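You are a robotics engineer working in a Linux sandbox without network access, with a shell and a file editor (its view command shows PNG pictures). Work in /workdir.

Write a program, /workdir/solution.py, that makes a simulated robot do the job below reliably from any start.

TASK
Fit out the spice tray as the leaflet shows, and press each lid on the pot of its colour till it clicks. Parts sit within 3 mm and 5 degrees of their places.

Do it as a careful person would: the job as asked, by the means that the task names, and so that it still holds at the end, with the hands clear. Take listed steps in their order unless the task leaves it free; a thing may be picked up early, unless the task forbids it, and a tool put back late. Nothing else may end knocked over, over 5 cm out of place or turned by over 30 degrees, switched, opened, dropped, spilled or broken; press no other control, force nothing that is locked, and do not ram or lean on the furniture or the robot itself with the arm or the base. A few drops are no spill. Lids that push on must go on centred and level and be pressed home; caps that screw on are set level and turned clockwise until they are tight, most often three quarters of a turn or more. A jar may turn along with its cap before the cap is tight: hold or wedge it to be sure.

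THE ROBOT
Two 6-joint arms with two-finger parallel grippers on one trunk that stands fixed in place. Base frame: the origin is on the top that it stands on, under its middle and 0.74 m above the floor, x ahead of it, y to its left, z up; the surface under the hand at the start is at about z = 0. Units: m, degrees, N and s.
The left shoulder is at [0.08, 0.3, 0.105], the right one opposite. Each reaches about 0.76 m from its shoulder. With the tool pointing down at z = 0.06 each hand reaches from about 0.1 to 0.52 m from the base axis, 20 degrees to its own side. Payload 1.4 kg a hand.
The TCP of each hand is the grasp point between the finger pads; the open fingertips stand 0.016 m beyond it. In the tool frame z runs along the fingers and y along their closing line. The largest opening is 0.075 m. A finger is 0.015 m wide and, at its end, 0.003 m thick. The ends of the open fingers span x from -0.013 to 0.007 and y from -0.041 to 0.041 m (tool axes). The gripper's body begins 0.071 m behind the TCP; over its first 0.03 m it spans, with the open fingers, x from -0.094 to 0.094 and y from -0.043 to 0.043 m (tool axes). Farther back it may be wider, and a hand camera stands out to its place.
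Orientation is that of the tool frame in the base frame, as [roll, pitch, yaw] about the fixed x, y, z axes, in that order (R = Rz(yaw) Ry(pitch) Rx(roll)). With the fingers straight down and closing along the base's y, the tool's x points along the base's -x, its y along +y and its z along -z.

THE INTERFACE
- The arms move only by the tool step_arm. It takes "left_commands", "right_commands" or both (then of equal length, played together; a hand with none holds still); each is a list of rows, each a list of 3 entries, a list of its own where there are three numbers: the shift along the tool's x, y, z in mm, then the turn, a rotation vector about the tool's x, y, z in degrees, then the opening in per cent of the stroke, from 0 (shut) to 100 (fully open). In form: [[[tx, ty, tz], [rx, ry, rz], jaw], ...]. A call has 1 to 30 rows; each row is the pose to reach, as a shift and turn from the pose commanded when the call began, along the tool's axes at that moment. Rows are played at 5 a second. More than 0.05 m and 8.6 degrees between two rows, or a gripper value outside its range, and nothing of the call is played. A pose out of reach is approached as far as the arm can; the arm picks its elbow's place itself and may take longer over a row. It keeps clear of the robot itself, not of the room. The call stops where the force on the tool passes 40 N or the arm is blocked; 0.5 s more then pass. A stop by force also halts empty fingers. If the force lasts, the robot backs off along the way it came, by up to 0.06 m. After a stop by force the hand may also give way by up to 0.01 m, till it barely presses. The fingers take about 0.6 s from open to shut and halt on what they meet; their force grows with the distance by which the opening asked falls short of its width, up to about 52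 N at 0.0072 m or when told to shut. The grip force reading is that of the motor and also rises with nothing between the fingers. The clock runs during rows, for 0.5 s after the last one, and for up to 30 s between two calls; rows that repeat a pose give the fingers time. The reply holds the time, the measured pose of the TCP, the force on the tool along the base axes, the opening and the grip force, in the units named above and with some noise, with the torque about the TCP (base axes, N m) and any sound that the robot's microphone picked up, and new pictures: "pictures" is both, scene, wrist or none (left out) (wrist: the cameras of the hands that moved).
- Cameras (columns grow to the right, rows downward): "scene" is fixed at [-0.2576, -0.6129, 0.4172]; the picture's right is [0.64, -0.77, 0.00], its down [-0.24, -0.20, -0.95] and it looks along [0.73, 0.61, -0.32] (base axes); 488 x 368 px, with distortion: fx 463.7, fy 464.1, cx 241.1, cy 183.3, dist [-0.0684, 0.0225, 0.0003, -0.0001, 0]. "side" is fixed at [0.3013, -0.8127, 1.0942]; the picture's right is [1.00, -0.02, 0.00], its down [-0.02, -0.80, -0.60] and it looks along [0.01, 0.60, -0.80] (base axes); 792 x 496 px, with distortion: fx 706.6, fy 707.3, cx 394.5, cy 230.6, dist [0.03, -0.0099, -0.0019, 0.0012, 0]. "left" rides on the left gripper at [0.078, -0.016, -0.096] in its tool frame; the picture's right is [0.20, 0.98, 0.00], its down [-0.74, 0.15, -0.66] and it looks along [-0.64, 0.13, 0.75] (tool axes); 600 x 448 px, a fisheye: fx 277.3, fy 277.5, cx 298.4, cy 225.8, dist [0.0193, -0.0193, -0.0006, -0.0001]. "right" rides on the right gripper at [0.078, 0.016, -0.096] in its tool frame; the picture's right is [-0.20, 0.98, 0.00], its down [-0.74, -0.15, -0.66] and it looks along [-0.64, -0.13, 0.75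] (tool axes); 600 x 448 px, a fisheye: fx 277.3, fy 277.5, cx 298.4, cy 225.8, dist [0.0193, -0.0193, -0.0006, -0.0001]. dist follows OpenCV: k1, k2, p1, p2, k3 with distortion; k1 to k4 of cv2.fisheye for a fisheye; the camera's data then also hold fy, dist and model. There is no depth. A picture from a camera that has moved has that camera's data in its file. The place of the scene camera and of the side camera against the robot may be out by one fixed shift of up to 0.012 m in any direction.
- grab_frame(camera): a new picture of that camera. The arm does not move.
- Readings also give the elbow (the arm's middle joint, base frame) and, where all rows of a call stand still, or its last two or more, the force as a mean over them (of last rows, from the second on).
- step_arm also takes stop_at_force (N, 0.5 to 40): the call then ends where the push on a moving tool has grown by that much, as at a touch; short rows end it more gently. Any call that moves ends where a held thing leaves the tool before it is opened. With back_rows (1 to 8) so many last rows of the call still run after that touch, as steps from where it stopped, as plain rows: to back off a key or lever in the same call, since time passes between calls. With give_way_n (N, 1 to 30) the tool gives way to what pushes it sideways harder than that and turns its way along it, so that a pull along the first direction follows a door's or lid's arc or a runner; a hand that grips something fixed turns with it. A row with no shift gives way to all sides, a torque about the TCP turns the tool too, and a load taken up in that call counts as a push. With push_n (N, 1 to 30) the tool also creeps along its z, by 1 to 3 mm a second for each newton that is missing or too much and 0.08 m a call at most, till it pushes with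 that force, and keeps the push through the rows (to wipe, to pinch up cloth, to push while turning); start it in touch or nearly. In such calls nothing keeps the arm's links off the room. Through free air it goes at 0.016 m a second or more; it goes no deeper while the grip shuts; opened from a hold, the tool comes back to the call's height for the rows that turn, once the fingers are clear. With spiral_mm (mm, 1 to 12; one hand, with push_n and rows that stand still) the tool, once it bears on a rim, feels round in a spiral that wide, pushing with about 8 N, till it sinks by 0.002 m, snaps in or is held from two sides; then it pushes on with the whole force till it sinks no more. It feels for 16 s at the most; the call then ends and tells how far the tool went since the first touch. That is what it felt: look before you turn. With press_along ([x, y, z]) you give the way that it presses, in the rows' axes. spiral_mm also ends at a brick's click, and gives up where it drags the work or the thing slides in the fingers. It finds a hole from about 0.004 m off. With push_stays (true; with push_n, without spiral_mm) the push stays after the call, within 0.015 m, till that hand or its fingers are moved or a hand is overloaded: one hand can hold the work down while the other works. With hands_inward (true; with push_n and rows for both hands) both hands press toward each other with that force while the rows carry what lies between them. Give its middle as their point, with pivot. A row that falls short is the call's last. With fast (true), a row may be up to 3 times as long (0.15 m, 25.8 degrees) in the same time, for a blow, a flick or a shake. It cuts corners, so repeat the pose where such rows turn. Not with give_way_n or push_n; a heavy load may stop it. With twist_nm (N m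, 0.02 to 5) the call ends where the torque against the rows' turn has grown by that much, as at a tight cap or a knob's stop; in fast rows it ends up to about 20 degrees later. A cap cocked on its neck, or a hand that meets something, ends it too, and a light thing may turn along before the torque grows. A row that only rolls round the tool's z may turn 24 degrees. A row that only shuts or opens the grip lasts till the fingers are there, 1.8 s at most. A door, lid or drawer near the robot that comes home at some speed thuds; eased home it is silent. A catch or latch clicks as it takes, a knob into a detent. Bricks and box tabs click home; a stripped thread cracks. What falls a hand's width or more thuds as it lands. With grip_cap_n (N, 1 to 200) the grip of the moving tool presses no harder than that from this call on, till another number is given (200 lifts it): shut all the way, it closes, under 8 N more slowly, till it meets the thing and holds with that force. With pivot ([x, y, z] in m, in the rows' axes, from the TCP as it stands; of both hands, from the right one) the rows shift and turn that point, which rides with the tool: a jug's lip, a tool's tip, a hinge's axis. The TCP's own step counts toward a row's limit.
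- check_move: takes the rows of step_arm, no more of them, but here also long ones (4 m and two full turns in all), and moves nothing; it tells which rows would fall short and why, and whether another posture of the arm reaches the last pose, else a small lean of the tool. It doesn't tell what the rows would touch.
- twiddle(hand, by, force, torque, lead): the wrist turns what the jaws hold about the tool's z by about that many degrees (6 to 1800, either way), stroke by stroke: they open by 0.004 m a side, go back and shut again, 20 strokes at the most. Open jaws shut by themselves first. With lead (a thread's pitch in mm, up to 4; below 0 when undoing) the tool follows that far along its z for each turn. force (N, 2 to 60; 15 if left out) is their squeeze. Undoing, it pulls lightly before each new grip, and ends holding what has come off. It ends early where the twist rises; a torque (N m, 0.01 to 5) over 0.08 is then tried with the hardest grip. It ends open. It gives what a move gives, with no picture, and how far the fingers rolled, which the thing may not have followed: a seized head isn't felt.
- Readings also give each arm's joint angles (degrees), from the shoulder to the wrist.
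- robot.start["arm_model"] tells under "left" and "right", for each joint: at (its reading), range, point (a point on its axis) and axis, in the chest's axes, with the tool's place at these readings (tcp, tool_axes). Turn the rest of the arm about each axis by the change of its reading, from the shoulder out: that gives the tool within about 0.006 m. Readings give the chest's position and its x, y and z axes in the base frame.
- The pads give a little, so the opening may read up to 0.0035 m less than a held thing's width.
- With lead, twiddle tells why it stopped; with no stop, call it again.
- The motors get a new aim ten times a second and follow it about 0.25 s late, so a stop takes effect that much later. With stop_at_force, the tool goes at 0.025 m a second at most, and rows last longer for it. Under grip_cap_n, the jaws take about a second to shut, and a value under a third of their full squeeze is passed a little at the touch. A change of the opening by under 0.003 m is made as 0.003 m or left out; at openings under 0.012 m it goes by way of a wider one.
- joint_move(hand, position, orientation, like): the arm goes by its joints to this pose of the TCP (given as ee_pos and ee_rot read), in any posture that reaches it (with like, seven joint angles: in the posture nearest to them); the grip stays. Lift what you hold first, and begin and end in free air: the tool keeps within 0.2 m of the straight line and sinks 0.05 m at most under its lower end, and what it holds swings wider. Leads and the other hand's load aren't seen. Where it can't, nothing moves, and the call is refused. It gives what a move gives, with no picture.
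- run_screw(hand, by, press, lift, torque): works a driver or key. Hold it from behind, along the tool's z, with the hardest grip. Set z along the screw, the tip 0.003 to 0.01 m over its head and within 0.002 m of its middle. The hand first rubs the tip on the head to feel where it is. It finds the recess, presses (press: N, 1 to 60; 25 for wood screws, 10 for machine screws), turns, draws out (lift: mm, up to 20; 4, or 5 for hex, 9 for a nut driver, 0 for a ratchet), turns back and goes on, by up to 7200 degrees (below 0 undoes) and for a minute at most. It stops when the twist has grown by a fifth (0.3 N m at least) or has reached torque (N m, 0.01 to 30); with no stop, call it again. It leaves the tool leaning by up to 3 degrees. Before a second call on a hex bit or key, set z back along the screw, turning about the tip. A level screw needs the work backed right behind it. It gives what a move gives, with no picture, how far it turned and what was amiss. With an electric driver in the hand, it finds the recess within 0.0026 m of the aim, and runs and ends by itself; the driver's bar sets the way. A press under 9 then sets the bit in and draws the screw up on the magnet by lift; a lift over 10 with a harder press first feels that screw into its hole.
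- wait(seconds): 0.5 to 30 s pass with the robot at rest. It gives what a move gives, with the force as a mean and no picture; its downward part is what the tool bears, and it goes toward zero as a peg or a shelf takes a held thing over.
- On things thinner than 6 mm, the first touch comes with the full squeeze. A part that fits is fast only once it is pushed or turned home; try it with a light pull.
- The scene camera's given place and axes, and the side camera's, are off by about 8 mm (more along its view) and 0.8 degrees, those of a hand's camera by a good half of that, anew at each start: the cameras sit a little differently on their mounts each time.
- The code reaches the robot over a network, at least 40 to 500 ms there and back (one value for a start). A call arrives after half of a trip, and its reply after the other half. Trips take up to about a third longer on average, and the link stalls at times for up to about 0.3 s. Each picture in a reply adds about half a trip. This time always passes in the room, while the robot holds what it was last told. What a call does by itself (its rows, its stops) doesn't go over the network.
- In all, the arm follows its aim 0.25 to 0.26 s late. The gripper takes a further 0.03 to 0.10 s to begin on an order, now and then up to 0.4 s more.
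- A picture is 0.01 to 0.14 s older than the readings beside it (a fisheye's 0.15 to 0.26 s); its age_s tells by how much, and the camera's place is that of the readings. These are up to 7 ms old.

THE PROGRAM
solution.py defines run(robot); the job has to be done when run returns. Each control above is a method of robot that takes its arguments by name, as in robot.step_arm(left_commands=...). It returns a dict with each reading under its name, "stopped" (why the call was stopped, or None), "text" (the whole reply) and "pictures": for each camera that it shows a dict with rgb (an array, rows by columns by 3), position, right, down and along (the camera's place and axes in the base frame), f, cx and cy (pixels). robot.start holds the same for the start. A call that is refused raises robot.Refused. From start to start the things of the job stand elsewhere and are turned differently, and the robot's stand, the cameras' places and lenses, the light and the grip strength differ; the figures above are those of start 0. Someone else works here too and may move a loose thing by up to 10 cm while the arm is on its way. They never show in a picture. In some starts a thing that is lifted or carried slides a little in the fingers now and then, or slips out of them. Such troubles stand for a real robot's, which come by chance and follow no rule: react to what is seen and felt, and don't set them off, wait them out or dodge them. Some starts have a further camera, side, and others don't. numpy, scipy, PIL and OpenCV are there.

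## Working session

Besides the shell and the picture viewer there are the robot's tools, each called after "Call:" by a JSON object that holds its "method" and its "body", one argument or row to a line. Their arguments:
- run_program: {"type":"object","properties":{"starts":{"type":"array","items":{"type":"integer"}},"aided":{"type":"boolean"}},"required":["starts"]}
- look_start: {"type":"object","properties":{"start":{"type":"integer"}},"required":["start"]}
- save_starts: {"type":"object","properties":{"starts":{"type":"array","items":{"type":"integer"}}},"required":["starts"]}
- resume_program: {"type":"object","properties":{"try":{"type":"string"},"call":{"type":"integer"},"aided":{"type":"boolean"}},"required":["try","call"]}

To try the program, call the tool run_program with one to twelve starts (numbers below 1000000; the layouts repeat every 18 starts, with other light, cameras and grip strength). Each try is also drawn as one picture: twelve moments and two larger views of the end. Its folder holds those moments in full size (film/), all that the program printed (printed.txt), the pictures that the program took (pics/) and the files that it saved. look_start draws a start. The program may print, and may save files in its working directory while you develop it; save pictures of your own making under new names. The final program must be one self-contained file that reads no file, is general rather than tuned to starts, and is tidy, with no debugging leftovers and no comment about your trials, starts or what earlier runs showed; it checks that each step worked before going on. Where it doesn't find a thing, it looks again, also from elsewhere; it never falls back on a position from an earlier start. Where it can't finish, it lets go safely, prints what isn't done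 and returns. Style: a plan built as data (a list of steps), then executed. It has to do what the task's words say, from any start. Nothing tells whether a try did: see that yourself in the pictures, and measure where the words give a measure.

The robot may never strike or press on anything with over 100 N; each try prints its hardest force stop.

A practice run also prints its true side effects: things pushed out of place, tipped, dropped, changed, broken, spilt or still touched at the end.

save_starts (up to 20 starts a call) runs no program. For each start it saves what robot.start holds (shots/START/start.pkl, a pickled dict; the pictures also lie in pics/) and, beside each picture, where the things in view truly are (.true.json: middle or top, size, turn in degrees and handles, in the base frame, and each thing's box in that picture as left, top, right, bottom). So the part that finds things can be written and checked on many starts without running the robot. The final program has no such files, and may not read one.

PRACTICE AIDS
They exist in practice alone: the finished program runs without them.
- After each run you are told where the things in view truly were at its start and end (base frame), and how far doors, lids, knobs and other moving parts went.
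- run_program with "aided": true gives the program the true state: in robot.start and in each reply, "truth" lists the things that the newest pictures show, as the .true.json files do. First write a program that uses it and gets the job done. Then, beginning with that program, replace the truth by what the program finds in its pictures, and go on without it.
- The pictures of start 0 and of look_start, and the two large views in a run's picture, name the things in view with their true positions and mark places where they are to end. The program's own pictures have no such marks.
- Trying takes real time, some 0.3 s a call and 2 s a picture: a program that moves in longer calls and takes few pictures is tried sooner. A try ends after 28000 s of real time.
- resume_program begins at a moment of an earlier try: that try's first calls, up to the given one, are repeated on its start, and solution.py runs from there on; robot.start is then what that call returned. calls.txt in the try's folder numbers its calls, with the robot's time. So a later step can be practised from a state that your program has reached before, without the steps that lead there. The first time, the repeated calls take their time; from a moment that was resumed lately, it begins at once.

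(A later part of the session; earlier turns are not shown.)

```bash
cd /workdir && wc -l src/*.py && cat src/h_bench.py
```

```text
  191 src/a_geometry.py
  241 src/b_shapes.py
  221 src/c_vision.py
  210 src/d_search.py
  216 src/e_arm.py
   51 src/f_calibration.py
  204 src/g_planning.py
  275 src/h_bench.py
  417 src/i_skills.py
   51 src/j_plan.py
 2077 total
# ---------------------------------------------------------------- knowing where things are

# Stances of an arm (bearing, radius, height, lean, roll): out of the way, and to look round.
PARKING = (25, 0.22, 0.2, 20)
OUTLOOKS = ((25, 0.22, 0.17, 10, -95), (-5, 0.17, 0.17, 8), (0, 0.29, 0.2, 15),
            (-45, 0.25, 0.19, 12))
# Ways to look at a spot from three sides (lean, roll, share of a distance).
GAZES = ((15, 60, 1), (35, 0, 0.9), (15, -60, 1))
WATCHING = (0.24, 0.28, 0.33, 0.38, 0.43)       # distances from which one hand may watch the other
TRAY_SEEN = 0.47        # the share of the tray's edges that a view has to bear out
WIDE_SPANS = (30, 20, 10, 6, 4, 3, 2, 2)
# Ways in which a held part may have slid (along the tool's x and z, in mm) and turned (degrees).
SLIPS = ((0, 0, 0), (0, 6, 0), (0, 0, 12), (0, 0, -12), (7, 3, 0), (-7, 3, 0), (0, 3, 25), (0, 3, -25))


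class Bench:
    """The arms, and what is known of the things before them."""

    def __init__(self, robot, parts):
        self.robot, self.tray, self.parts = robot, make_tray(), parts
        self.arms = [Arm(robot, side) for side in ("left", "right")]
        self.witness = None     # an arm that watches the other at work
        self.fixtures = [make_post(0 * Z, 600)]
        for arm in self.arms:
            self.fixtures += [make_post(arm.chain.base, 140), make_plate(arm.chain.base)]

    def known(self, *excepted):
        return [thing for thing in self.fixtures + [self.tray] + self.parts
                if thing.pose is not None and thing not in excepted]

    def contents(self, *excepted):
        """The tray and the parts in it."""
        return [thing for thing in self.known(*excepted) if thing is self.tray or thing.placed]

    def nearest_arm(self, spot):
        """The arm nearest to a spot, of those that hold nothing."""
        return min(self.arms, key=lambda arm: (arm.load is not None, norm(spot - arm.chain.base)))

    def fellow(self, arm):
        return next(other for other in self.arms if other is not arm)

    def park(self, arm):
        pose = arm.stance(*PARKING)
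        if distance_between(arm.pose, pose) > 40 * MM:
            arm.follow(route_to(arm, pose, arm.opening, self.known(arm.load)))

    def travel(self, arm, pose, opening=None):
        """Bring an arm to a pose over the top of everything, with the other one parked; return the view."""
        self.witness = None
        self.park(self.fellow(arm))
        return arm.follow(route_to(arm, pose, opening or 0, self.known(arm.load)), opening, look=True)

    def choose_grasp(self, part, *task, limit=BARRED):
        """The best grasp that costs less than a limit and that the robot can reach, or None."""
        self.witness = None
        for _ in range(15):
            grasp = best_grasp(self.arms, part, *task)
            if not grasp or grasp.cost >= limit:
                break
            self.park(self.fellow(grasp.arm))
            tool = grasp.pose @ grasp.hold
            if all(grasp.arm.can_reach(tool @ shift(depth * Z)) for depth in (3 * MM, -HOVER)):
                return grasp
            LOG("veto", grasp.arm.side, grasp.cost)
            part.tried.append((tool, BARRED))
        return None

    def look_round(self, arm):
        return [self.travel(arm, arm.stance(*outlook), 0) for outlook in OUTLOOKS]

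    def clear_for(self, arm, poses):
        """At which poses a hand, with its fingers shut, is well clear of everything."""
        points = arm.outline(poses, 0)
        return ((gaps_to(self.known(arm.load), points) > 20 * MM) & (arm.margin(poses) > 4 * DEG)
                & (points[..., 2].min(-1) > SAFE_HEIGHT))

    def look_at(self, arm, spot, distance, gazes=GAZES):
        """Look at a spot from several sides, from a distance or as near to it as there is room."""
        views, leans = [], np.arange(-30, 60, 3)
        for lean, roll, share in gazes:
            for extra in (0, 0.04, 0.08):
                poses = arm.gazes(spot, leans, roll, share * distance + extra)
                usable = self.clear_for(arm, poses)
                if usable.any():
                    views.append(self.travel(arm, poses[usable][abs(leans - lean)[usable].argmin()], 0))
                    break
        return views

    def post_witness(self, worker, pose):
        """Bring the worker's fellow, if there is room, to where it sees the face of a divider at a pose.

        A hand's own camera sees a divider that it holds end-on, and cannot tell its height and slant.
        """
        arm = self.fellow(worker)
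        spot = origin(pose) + 35 * MM * Z
        poses = np.concatenate([arm.gazes(spot, np.arange(0, 60, 4), roll, distance)
                                for roll, distance in zip(*grid(range(-60, 61, 20), WATCHING))])
        poses = poses[self.clear_for(arm, poses)]
        sights = origin(poses @ arm.mount) - spot
        busy = worker.outline(worker.pose, worker.width)
        for option in poses[np.argsort(-abs(sights @ pose[:3, 1]) / norm(sights) ** 2)]:
            if norm(arm.outline(option, 0)[:, None] - busy).min() > 70 * MM:
                arm.follow(route_to(arm, option, 0, self.known()), 0)
                self.witness = arm
                break

    def testimony(self):
        """The witness's view, shifted so that it shows the tray just where that is known to be."""
        if not self.witness:
            raise Setback("there is no place from which to watch")
        view = self.witness.glance()
        pose, support = self.fit_tray(view, self.tray.pose)
        note("witness", self.tray, view, pose, support)
        if support < TRAY_SEEN:
            raise Setback("the tray is not clearly seen")
        view.correction = self.tray.pose @ inverse(pose)
        return view

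    def tour(self, arm):
        """Look round and then at the tray; return the views and where the tray seems to be."""
        views = self.look_round(arm)
        guess, merit = search(views[-1:], self.tray, self.fixtures)
        if merit < PLAUSIBLE:
            guess, merit = search(views, self.tray, self.fixtures)
        if guess is None:
            raise Setback("the tray is not in sight")
        guess = nearest_spin(self.tray, guess, turn(Z, -45 * DEG))
        return views + self.look_at(arm, origin(guess) + TRAY_TOP / 2 * Z, 0.255), guess

    def sight_tray(self, views, guess):
        """The sightings of the tray in the last views of a tour."""
        fits = [(view, *fit([view], self.tray, guess, (15, 15, 10, 3, 3, 3), (), WIDE_SPANS))
                for view in views[-4:]]
        sightings = [(view, inverse(view.pose) @ pose) for view, pose, support in fits if support > 0.5]
        if len(sightings) < 2:
            raise Setback("the tray is not clearly seen")
        return sightings

    def survey(self):
        """Calibrate the cameras and the arms, and find everything."""
        for arm in self.arms:
            arm.offsets = np.zeros(6)
            calibrate_camera(arm, self.robot.start["pictures"][arm.side])
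        tours, guesses = zip(*map(self.tour, self.arms[::-1]))
        for _ in range(3):
            pose, misfit = calibrate_joints(self.arms, sum(map(self.sight_tray, tours, guesses), []))
            guesses = pose, pose
        if misfit > 3:
            raise Setback("the sightings of the tray do not agree")
        again, support = self.fit_tray(self.travel(self.arms[1], tours[0][-1].tool), pose)
        LOG("again", distance_between(again, pose) / MM, support)
        if support < TRAY_SEEN or distance_between(again, pose) > 8 * MM:
            raise Setback("the tray has been moved meanwhile")
        self.tray.pose, self.tray.merit = pose, SURE
        self.fixtures += find_leaflet(tours[0] + tours[1]) + find_box(tours[0])
        self.fixtures += [find_board(views, depth, self.known()) for views, depth in zip(tours, (200, 280))]
        self.take_stock(tours[0] + tours[1])

    def take_stock(self, views):
        """Find anew all parts that are not yet in their places, the clearest ones first."""
        loose = [part for part in self.parts if not part.placed]
        for part in loose:
            part.pose, part.merit = None, part.round - (part.colour == "black") / 2
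        for bar in (SURE, 0):
            for part in sorted(loose, key=lambda part: -part.merit):
                if part.pose is None:
                    pose, part.merit = search(views, part, self.known(part))
                    part.pose = pose if part.merit > bar else None
                    note("stock", part, views[0], part.pose, part.merit)

    def find(self, part):
        """Look for a part round where it was last seen, and failing that everywhere."""
        for _ in range(3):
            views, pose, merit = [], None, 0
            if part.pose is not None:
                spot = part.centre * [1, 1, 0] + 25 * MM * Z
                views = self.look_at(self.nearest_arm(spot), spot, 0.15 + part.radius)
            if views:
                pose, merit = search(views, part, self.known(part))
                note("find", part, views[0], pose, merit)
            if merit > (PLAUSIBLE if part.round else 1.5 * PLAUSIBLE):
                part.pose, part.merit = pose, max(merit, SURE)
                if norm(part.centre - spot) < (0.15 if merit > SURE else 0.05):
                    return
            else:
                self.take_stock(views + [view for arm in self.arms for view in self.look_round(arm)])
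                if part.merit > SURE:
                    return
        raise Setback(f"the {part.name} is not in sight")

    def find_tray(self):
        """Look for the tray round where it was last seen."""
        arm, centre = self.nearest_arm(self.tray.centre), self.tray.centre
        views = self.look_at(arm, centre, 0.3)
        if not any(self.confirm_tray(view) for view in views):
            spots = list(origin(scattered(shift(centre), 0.07)))
            pose, merit = search(views, self.tray, self.fixtures, spots)
            note("find", self.tray, views[0], pose, merit)
            if pose is None or not any(self.confirm_tray(view, nearest_spin(self.tray, pose, self.tray.pose))
                                       for view in views):
                raise Setback("the tray is not in sight")

    def confirm(self, part, view):
        """Refine a resting part's pose in a close view; tell whether it is still there."""
        if part.placed:
            return self.confirm_tray(view) and self.confirm_placed(part, view)
        others, masks = self.known(part), [view.masks[False]]
        tilting = 1 if abs(np.sin(2 * tilt_of(part.pose))) < 0.15 else 5
        pose, support = refit([view], part, scattered(part.pose, 4 * MM), (5, 5, 2, tilting, tilting, 4), others)
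        merit = merit_of([view], masks, part, pose, others)
        if merit < 1.5 * PLAUSIBLE:
            pose, merit = polish(pose, merit, [view], masks, part, others)
        note("confirm", part, view, pose, support, merit)
        there = merit > PLAUSIBLE or support > 0.52
        part.pose, part.merit = (pose, SURE) if there else (part.pose, 0)
        return there

    def fit_tray(self, view, guess):
        level = shift(origin(guess) * [1, 1, 0]) @ turn(Z, heading(guess[:3, 0]))
        guesses = np.r_[scattered(level, 4 * MM), scattered(level, 12 * MM)[1:]]
        return refit([view], self.tray, guesses, (5, 5, 2, 0.6, 0.6, 2), self.known(self.tray))

    def confirm_tray(self, view, guess=None):
        """Refine the tray's pose, and with it those of the parts in it."""
        if view.arm.load:
            view.arm.load.pose = view.tool @ view.arm.grip
        pose, self.tray.merit = self.fit_tray(view, self.tray.pose if guess is None else guess)
        note("tray", self.tray, view, pose, self.tray.merit)
        if self.tray.merit >= TRAY_SEEN:
            motion = pose @ inverse(self.tray.pose)
            for thing in self.contents(view.arm.load):
                thing.pose = motion @ thing.pose
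        return self.tray.merit >= TRAY_SEEN

    def confirm_placed(self, part, view):
        """Refine where a round part stands in the tray, at the height that it has there."""
        pose, support = refit([view], part, scattered(part.pose, 2 * MM), (2, 2, 0.1, 0.1, 0.1, 0.1),
                              self.known(part), self.tray.pose)
        note("placed", part, view, pose, support)
        there = support > 0.33 and norm(origin(pose - part.pose)) < 8 * MM
        part.pose = pose if there else part.pose
        return there

    def confirm_load(self, view, *more):
        """See how the held part lies between the pads; it counts as moved only on clear evidence."""
        arm, part, views = view.arm, view.arm.load, [view, *more]
        if not arm.holds():
            return False
        pose, others = view.tool @ between_pads(part, arm.grip), self.contents(part)
        support = fit(views, part, pose, [0.01] * 6, others, (2,))[1]
        if support < 0.9:
            guesses = [view.tool @ shift([x * MM, 0, z * MM]) @ turn(Y, pitch * DEG, PINCH)
                       @ inverse(view.tool) @ pose for x, z, pitch in SLIPS]
            moved, backing = refit(views, part, guesses, (3, 0.15, 3, 0.1, 5, 0.1), others, view.tool)
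            if backing > support + (0.02 if more else 0.08):
                pose, support = moved, backing
        note("load", part, view, pose, support)
        if support > 0.3:
            arm.grip, part.pose = inverse(view.tool) @ pose, pose
        return support > 0.3


def between_pads(part, grip):
    """A part's pose in the tool's frame, centred and squared as the flat pads hold it."""
    up = unit(grip[:3, 2] * [1, 0, 1])
    across = Y * np.sign(grip[1, 1]) if not part.round else unit(grip[:3, 1] - up * dot(up, grip[:3, 1]))
    axes = np.stack([np.cross(across, up), across, up], -1)
    middle = origin(grip @ shift(part.middle)) * [1, 0, 1]
    return frame(axes, middle) @ shift(-part.middle)


def note(*details):
    pass
```

```bash
cd /workdir && cat src/i_skills.py src/j_plan.py
```

```text
# ---------------------------------------------------------------- moving parts

DIRECT_COST = 12        # the cost above which a part is first stood up on a free spot


def lift(arm):
    """Raise the hand straight up, or else back it off along its fingers; return the view."""
    pose = shift(HOVER * Z) @ arm.pose
    if arm.margin(pose) < 0:
        pose = arm.pose @ shift(-HOVER * Z)
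    return arm.go(pose, look=True)


def approach(bench, grasp):
    """Bring the open hand to just short of a grasp; return the view from there."""
    return bench.travel(grasp.arm, grasp.pose @ grasp.hold @ shift(-HOVER * Z), grasp.opening)


def grip(bench, part, grasp, view):
    """Go on to shut the fingers on a part, steering by the camera."""
    arm, pose = grasp.arm, grasp.pose
    for height in (15 * MM, 0):
        if not bench.confirm(part, view):
            raise Setback(f"the {part.name} is not where it was")
        pose = nearest_spin(part, part.pose, pose)
        change = to_step(inverse(grasp.pose) @ pose)
        if norm(change[:3]) > 18 * MM or norm(change[3:]) > 12 * DEG:
            raise Setback(f"the {part.name} lies otherwise than it seemed")
        if height:
            view = arm.go(pose @ grasp.hold @ shift(-height * Z), look=True)
    arm.settle(pose @ grasp.hold, 1.5 * MM, PINCH)
    if distance_between(arm.pose, pose @ grasp.hold) > 7 * MM:
        raise Setback(f"the hand does not get to the {part.name}")
    arm.load, arm.grip, arm.span = part, between_pads(part, inverse(arm.pose) @ pose), grasp.width
    part.merit = 0
    arm.squeeze(0)
    LOG("grasp miss", md(to_step(arm.grip @ grasp.hold)), "width", arm.width, arm.read("grip_force"))
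    if not arm.holds():
        release(arm)
        raise Setback(f"the fingers missed the {part.name}")


def take(bench, part, grasp):
    """Pick a part up; return the arm that holds it."""
    part.tried.append((grasp.pose @ grasp.hold, 8))
    grip(bench, part, grasp, approach(bench, grasp))
    if not bench.confirm_load(lift(grasp.arm)):
        raise Setback(f"the {part.name} is not in the hand")
    return grasp.arm


def release(arm):
    arm.squeeze(release_width(max(arm.span, arm.width)))
    arm.load.pose = arm.pose @ arm.grip
    arm.load = None


def surroundings(bench, part):
    """The things that the hand has to come close to in the tray, and all the others."""
    close = [bench.tray] + [other for other in bench.parts if other.placed and not other.round]
    return close, bench.known(part, *close)


def goals_of(bench, step):
    poses = bench.tray.pose @ step.place @ spins(step.part, 36)
    return poses, np.zeros(len(poses))


def set_aside(bench, arm):
    """Put the held part down on a free spot, as nearly upright as the hold allows."""
    part, others = arm.load, bench.known(arm.load)
    goals = resting_goals(bench.arms, part, others)
    (cost,), (goal,) = best_puts(arm, part, inverse(arm.grip)[None], arm.span, goals, [], others)
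    LOG("aside", cost, origin(goal) / MM, tilt_of(goal) / DEG)
    if cost == np.inf:
        raise Setback(f"there is no way to put the {part.name} down")
    if not bench.confirm_load(bench.travel(arm, shift(HOVER * Z) @ goal @ inverse(arm.grip))) and not arm.holds():
        raise Setback(f"the {part.name} has slipped")
    arm.go(goal @ inverse(arm.grip), pace=0.3)
    arm.go(arm.loaded(arm.target, -1.5 * Z, part.centre), gain=0, pace=0.3)
    release(arm)
    arm.go(arm.pose @ shift(-HOVER * Z), opening=STROKE)
    part.merit = 0 if part.round else SURE


def fetch(bench, step):
    """Get a part into a hand that can bring it to its place; stand it elsewhere first if need be."""
    part = step.part
    for _ in range(4):
        if part.merit < SURE:
            bench.find(part)
        close, others = surroundings(bench, part)
        grasp = bench.choose_grasp(part, goals_of(bench, step), close, others, True, limit=DIRECT_COST)
        LOG("plan", part.name, grasp and (grasp.arm.side, round(grasp.cost, 1)))
        if grasp:
            return take(bench, part, grasp)
        task = part, resting_goals(bench.arms, part, close + others), [], close + others, False
        detour = bench.choose_grasp(*task) or bench.choose_grasp(*task, 8 * MM)
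        LOG("detour", part.name, detour and (detour.arm.side, round(detour.cost, 1), detour.width, detour.opening))
        if not detour:
            break
        set_aside(bench, take(bench, part, detour))
    part.merit = 0
    raise Setback(f"the {part.name} cannot be grasped")


def bring(bench, step):
    """Hold a part over its place; return the arm and the place, turned as suits the hold."""
    arm = next((arm for arm in bench.arms if arm.load is step.part), None) or fetch(bench, step)
    (cost,), (goal,) = best_puts(arm, step.part, inverse(arm.grip)[None], arm.span,
                                 goals_of(bench, step), *surroundings(bench, step.part))
    LOG("put", cost)
    if cost == np.inf:
        set_aside(bench, arm)
        raise Setback(f"the {step.part.name} is not held as it has to be")
    place = inverse(bench.tray.pose) @ goal
    measure(bench, bench.travel(arm, shift((HOVER + 5 * MM) * Z) @ goal @ inverse(arm.grip)), place)
    return arm, place


def check_tray(bench, view):
    if not bench.confirm_tray(view):
        raise Setback("the tray is not where it was")


def measure(bench, view, place):
    """The pose of the held part against its place, from views that show both."""
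    check_tray(bench, view)
    if not bench.confirm_load(view, *[bench.testimony()] if bench.witness else []):
        raise Setback(f"the {view.arm.load.name} has slipped")
    miss = inverse(bench.tray.pose @ place) @ view.arm.load.pose
    LOG("measure", md(to_step(miss)), "F", view.arm.read("contact_force"))
    return miss


def over(bench, arm, place, height):
    """The tool's pose that has the held part at a height over its place."""
    return bench.tray.pose @ place @ shift(height * Z) @ inverse(arm.grip)


def steer(bench, arm, place, height):
    """Move the held part to a height over its place; return the view from there."""
    view = arm.go(over(bench, arm, place, height), look=True, pace=0.3)
    measure(bench, view, place)
    return view


def align(bench, arm, place, height, tolerance):
    """Hold the part still at a height over its place, as the camera shows it."""
    for _ in range(4):
        arm.settle(over(bench, arm, place, height), 0.7 * tolerance, origin(arm.grip))
        miss = origin(measure(bench, arm.look(), place)) - height * Z
        if norm(miss * [1, 1, 0.5]) < tolerance:
            break


def press(arm, pose, force, pace=0.2):
    """Push the held part straight down with a force; the pose is the tool's where it comes to bear."""
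    arm.go(arm.loaded(pose, -force * Z, origin(pose @ shift(PINCH))), gain=0, pace=pace)
    LOG("press", force, arm.read("contact_force"), "snap" in arm.reply["text"], md(to_step(inverse(pose) @ arm.pose)))


def leave(bench, arm, place):
    """Let the held part go at its place, and return the view from above it."""
    part = arm.load
    arm.ease()
    release(arm)
    view = lift(arm)
    part.pose = bench.tray.pose @ place
    return view


def miss_of(bench, part, view, place):
    """How far a part that stands in the tray is from its place, in the tray's axes."""
    check_tray(bench, view)
    part.pose = bench.tray.pose @ beside(bench, part, place)
    if not bench.confirm_placed(part, view):
        raise Setback(f"the {part.name} is not seen in its place")
    miss = origin(beside(bench, part, place) - place)
    LOG("MISS", part.name, miss / MM, view.arm.read("contact_force"))
    return miss


def beside(bench, part, place):
    """A place in the tray, shifted level to where a part is."""
    return shift(origin(inverse(bench.tray.pose) @ part.pose - place) * [1, 1, 0]) @ place


# ---------------------------------------------------------------- dividers

CREEP = 0.03
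RIM = TRAY_TOP - TRAY_FLOOR
FLUSH = 2.2 * MM        # how far an end of a divider may stand proud


def ends_of(divider):
    """The lower corners of a divider: the near one, and the far one under the hand's camera."""
    return divider.corners[:, 0].max() * np.array([-X, X])


def thread(bench, arm, place):
    """Slide the held divider's far end into its groove, then swing the near end into its own."""
    ends = ends_of(arm.load)

    def slanted(ahead, far, near, sway=0.0, swing=0.0):
        """The tool's pose with the lower corners so far over the rim (all in mm)."""
        corner = shift(ends[1] + RIM * Z + np.array([ahead, sway, far]) * MM)
        angles = np.arcsin(np.array([-swing, near - far]) * MM / norm(2 * ends[1]))
        return (bench.tray.pose @ place @ corner @ turn(Z, angles[0]) @ turn(Y, angles[1])
                @ shift(ends[0]) @ inverse(arm.grip))

    def move(*poses, gain=0.0, pace=2 * CREEP):
        """Move, and return how far the near and the far corner are from their grooves' mouths (mm)."""
        miss = measure(bench, arm.go(*poses, look=True, gain=gain, pace=pace), place)
        near, far = (carry(miss, ends) - ends - RIM * Z) / MM
        far[0] -= far[2] * miss[0, 2]
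        LOG("CORNERS near", near, "far", far)
        return near, far

    near, far = move(slanted(-10, 8, 28), gain=1, pace=0.3)
    sway, swing = 7, 0
    for _ in range(18):
        if far[2] > -2 or far[0] > 2.5:         # the far end is not down inside the tray
            arm.go(shift(8 * MM * Z) @ arm.target, slanted(-10, 8, 28), gain=0, pace=0.3)
            near, far = move(slanted(-10, -7, 15), gain=1, pace=0.3)
            swing = 0
        elif far[0] < -5.5:                     # it has not reached the wall
            near, far = move(slanted(2, -7, 15), gain=0.7)
        elif far[0] < -2:                       # it bears on the wall beside the groove
            sway = min(sway + 3, 22)
            near, far = move(slanted(2, -7, 15, -np.sign(far[1]) * sway), slanted(2, -7, 15), pace=CREEP)
        elif near[2] > 7:                       # it is in, and the near end is still high
            near, far = move(slanted(5, -8, 3), pace=0.3)
        elif near[2] > -2.5:                    # the near end hovers over the rim or bears on it
            swing = np.clip(swing - near[1] - 3 * np.sign(near[1]) * (near[2] < 1), -10, 10)
            near, far = move(slanted(5, -13, -5, 0, swing))
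        else:
            arm.go(slanted(0, -12, -12), gain=0, pace=0.1)
            return
    raise Setback(f"the {arm.load.name} does not find its grooves")


def slot(bench, step):
    """Set a divider into its grooves and slide it down."""
    if step.part.placed:
        return
    arm, place = bring(bench, step)
    bench.post_witness(arm, bench.tray.pose @ place)
    thread(bench, arm, place)
    step.part.placed = True
    for force in (2, 3, 5):
        press(arm, over(bench, arm, place, 0), force, 0.1)
        if carry(measure(bench, arm.look(), place), ends_of(step.part))[:, 2].max() < FLUSH:
            break
        arm.go(*scattered(arm.target, 8 * MM)[::-1], gain=0, pace=0.2)
    leave(bench, arm, place)


def poke(bench, part, spot):
    """Press with shut fingers on a part's upper edge, at a pose given in the tray's frame."""
    tools = (spot @ spins(part, 2)[:, None] @ turn(Y, np.arange(-30, 31, 10) * DEG)
             @ FINGERS_DOWN @ shift(-FINGERTIP)).reshape(1, -1, 4, 4)
    plans = [(arm, *best_poses(arm, bench.tray.pose @ shift(4 * MM * Z) @ tools, HOVER * Z, 0,
                               *surroundings(bench, part))) for arm in bench.arms]
    arm, _, (choice,) = min(plans, key=score_of)
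    tool = tools[0, choice]
    check_tray(bench, bench.travel(arm, bench.tray.pose @ shift(HOVER * Z) @ tool, 0))
    arm.settle(bench.tray.pose @ shift(5 * MM * Z) @ tool, 1 * MM, FINGERTIP)
    press(arm, bench.tray.pose @ tool, 8, 0.1)
    arm.ease()
    lift(arm)
    return arm


def tamp(bench, step):
    """See from the side that a divider is fully down, and press on its higher end till it is."""
    part, worker = step.part, bench.arms[0]
    for _ in range(8):
        home = bench.tray.pose @ step.place
        if not bench.witness:
            bench.park(worker)
            bench.post_witness(worker, home)
        pose, support = refit([bench.testimony()], part, home @ shift(np.outer((0, 5, 12, 20), MM * Z)),
                              (0.3, 0.1, 4, 0.1, 3, 0.1), bench.known(part), home)
        heights = carry(inverse(home) @ pose, ends_of(part))[:, 2]
        LOG("HEIGHTS", heights / MM, support)
        if support < 0.3:
            raise Setback(f"the {part.name} is not seen in its grooves")
        if heights.max() < FLUSH:
            part.pose = home
            return
        share = np.clip((heights[1] - heights[0]) / (4 * MM), -0.6, 0.6)
        worker = poke(bench, part, inverse(bench.tray.pose) @ pose @ shift(share * ends_of(part)[1] + RIM * Z))
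    raise Setback(f"the {part.name} does not go fully down")


# ---------------------------------------------------------------- pots and lids

def centre(bench, arm, place, home):
    """Let the held pot bear on the floor, and shift it till it stands in the middle of its cell."""
    part = arm.load
    for _ in range(5):
        press(arm, home, 2)
        view = arm.look()
        if norm(miss_of(bench, part, view, place)) < 1.3 * MM:
            break
        arm.grip = inverse(view.tool) @ part.pose
        arm.ease()
        arm.settle(over(bench, arm, place, 2 * MM), 0.8 * MM, origin(arm.grip), gain=0)
        home = shift(-2 * MM * Z) @ arm.target


def inspect(bench, pot):
    """Look from several sides whether a pot that was let go stands in its cell."""
    views = bench.look_at(bench.nearest_arm(pot.centre), pot.centre, 0.18)
    if not any(bench.confirm_tray(view) and bench.confirm_placed(pot, view) for view in views):
        pot.placed = False
        raise Setback(f"the {pot.name} does not stand in its cell")


def stand(bench, step):
    """Lower a pot into the middle of its cell."""
    pot = step.part
    if pot.placed:
        return inspect(bench, pot)
    arm, place = bring(bench, step)
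    for height in (RIM + 3 * MM, 12 * MM):
        steer(bench, arm, place, height)
    arm.settle(over(bench, arm, place, 3 * MM), 1 * MM, origin(arm.grip))
    pot.placed = True
    centre(bench, arm, place, shift(-3 * MM * Z) @ arm.target)
    miss_of(bench, pot, leave(bench, arm, place), place)


def clings(bench, arm, pot, home):
    """Pull the held lid up a little, and tell whether the pot comes along."""
    view = arm.go(home, shift(12 * MM * Z) @ home, look=True, gain=0, pace=0.3)
    measure(bench, view, np.eye(4))
    hanging, standing = (
        refit([view], pot, [pose], (1, 1, 1, 1, 1, 1), bench.known(pot))[1]
        for pose in (arm.load.pose @ shift((PLUG_DEPTH - POT_HEIGHT) * Z), pot.pose))
    arm.go(home, gain=0, pace=0.2)
    return hanging > standing


def cap(bench, step):
    """Set a lid on its pot and press it till it clicks."""
    lid, pot = step.part, step.base
    if lid.placed:
        return
    arm, place = bring(bench, step)
    bench.confirm_placed(pot, steer(bench, arm, place, 28 * MM))    # in some holds the lid hides it
    seat = beside(bench, pot, place)
    steer(bench, arm, seat, 16 * MM)
    align(bench, arm, seat, PLUG_DEPTH + 3 * MM, 1.2 * MM)
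    home = shift(-(PLUG_DEPTH + 3 * MM) * Z) @ arm.target
    press(arm, home, 2, 0.1)
    if abs(measure(bench, arm.look(), seat)[2, 3]) > 0.75 * PLUG_DEPTH:
        raise Setback(f"the {lid.name} has not gone into its pot")
    for force in (21, 28, 35):
        press(arm, home, force)
        if "snap" in arm.reply["text"]:
            break
    else:
        if not clings(bench, arm, pot, home):
            raise Setback(f"the {lid.name} has not clicked")
    lid.placed, pot.pose = True, bench.tray.pose @ shift((PLUG_DEPTH - POT_HEIGHT) * Z) @ place
    centre(bench, arm, place, home)
    leave(bench, arm, place)


def trim(bench, step):
    """See that a capped pot stands in the middle of its cell, and shift it there if it does not."""
    lid = step.part
    grasp = bench.choose_grasp(lid, goals_of(bench, step), *surroundings(bench, lid), True)
    if not grasp:
        raise Setback(f"the {lid.name} cannot be reached")
    arm, view = grasp.arm, approach(bench, grasp)
    place = nearest_spin(lid, step.place, inverse(bench.tray.pose) @ grasp.pose)
    for _ in range(3):
        if norm(miss_of(bench, lid, view, place)) < 1.9 * MM:
            return
        grip(bench, lid, grasp, view)
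        centre(bench, arm, place, arm.target)
        view = leave(bench, arm, place)
    raise Setback(f"the {step.base.name} is not in the middle of its cell")


# ---------------------------------------------------------------- setbacks

def recover(bench, afresh):
    """Get the hands up and clear, note a part that has left them as lost, and see to the tray.

    Afresh, a held part is put down, so that it is taken with a new hold.
    """
    bench.witness = None
    for arm in bench.arms:
        arm.ease()
        if arm.load:
            arm.squeeze(0)
            if arm.width < 1.5 * MM or arm.load.placed:
                release(arm)
        view = lift(arm) if origin(arm.pose)[2] < 0.1 else arm.look()
        if arm.load and (not bench.confirm_load(view) or afresh):
            set_aside(bench, arm)
    if bench.tray.pose is not None and bench.tray.merit < TRAY_SEEN:
        bench.find_tray()


def withdraw(bench):
    """Put down what the hands still hold, and park them."""
    for arm in bench.arms:
        if arm.load:
            set_aside(bench, arm)
        bench.park(arm)


# ---------------------------------------------------------------- the job

TRIES = 9


@dataclass
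class Step:
    skill: callable
    part: Thing
    place: np.ndarray       # the part's pose in the tray's frame
    base: Thing = None      # the pot that a lid goes on


def make_plan():
    """The steps of the leaflet, in its order."""
    dividers = [Step(slot, make_divider("long divider"), shift(TRAY_FLOOR * Z))]
    dividers += [Step(slot, make_divider("short divider"),
                      shift([x * CELL_PITCH, 0, TRAY_FLOOR]) @ turn(Z, 90 * DEG)) for x in (0.5, -0.5)]
    pots = [Step(stand, make_pot(colour), shift([x * CELL_PITCH, y * CELL_PITCH, TRAY_FLOOR]))
            for colour, y, x in zip(COLOURS, *grid((0.5, -0.5), (1, 0, -1)))]
    lids = [Step(cap, make_lid(pot.part.colour), pot.place @ shift((POT_HEIGHT - PLUG_DEPTH) * Z), pot.part)
            for pot in pots]
    dividers = [step for divider in dividers for step in (divider, replace(divider, skill=tamp))]
    return dividers + pots + lids + [replace(lid, skill=trim) for lid in lids]


def persist(bench, action, *arguments):
    """Do an action; after a setback, recover and do it again.  Tell whether it got done."""
    for attempt in range(TRIES):
        try:
            if attempt:
                recover(bench, afresh=attempt % 3 == 0)
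            action(bench, *arguments)
            return True
        except (Setback, bench.robot.Refused) as setback:
            print(f"setback: {setback}")
            LOG("SETBACK", setback)
    return False


def run(robot):
    plan = make_plan()
    bench = Bench(robot, list(dict.fromkeys(step.part for step in plan)))
    if persist(bench, Bench.survey):
        MARK(bench, plan)
        while plan and persist(bench, plan[0].skill, plan[0]):
            plan.pop(0)
            MARK(bench, plan)
    undone = ", ".join(f"{step.skill.__name__} the {step.part.name}" for step in plan)
    print(f"not done: {undone}" if plan else "all steps are done")
    persist(bench, withdraw)
```

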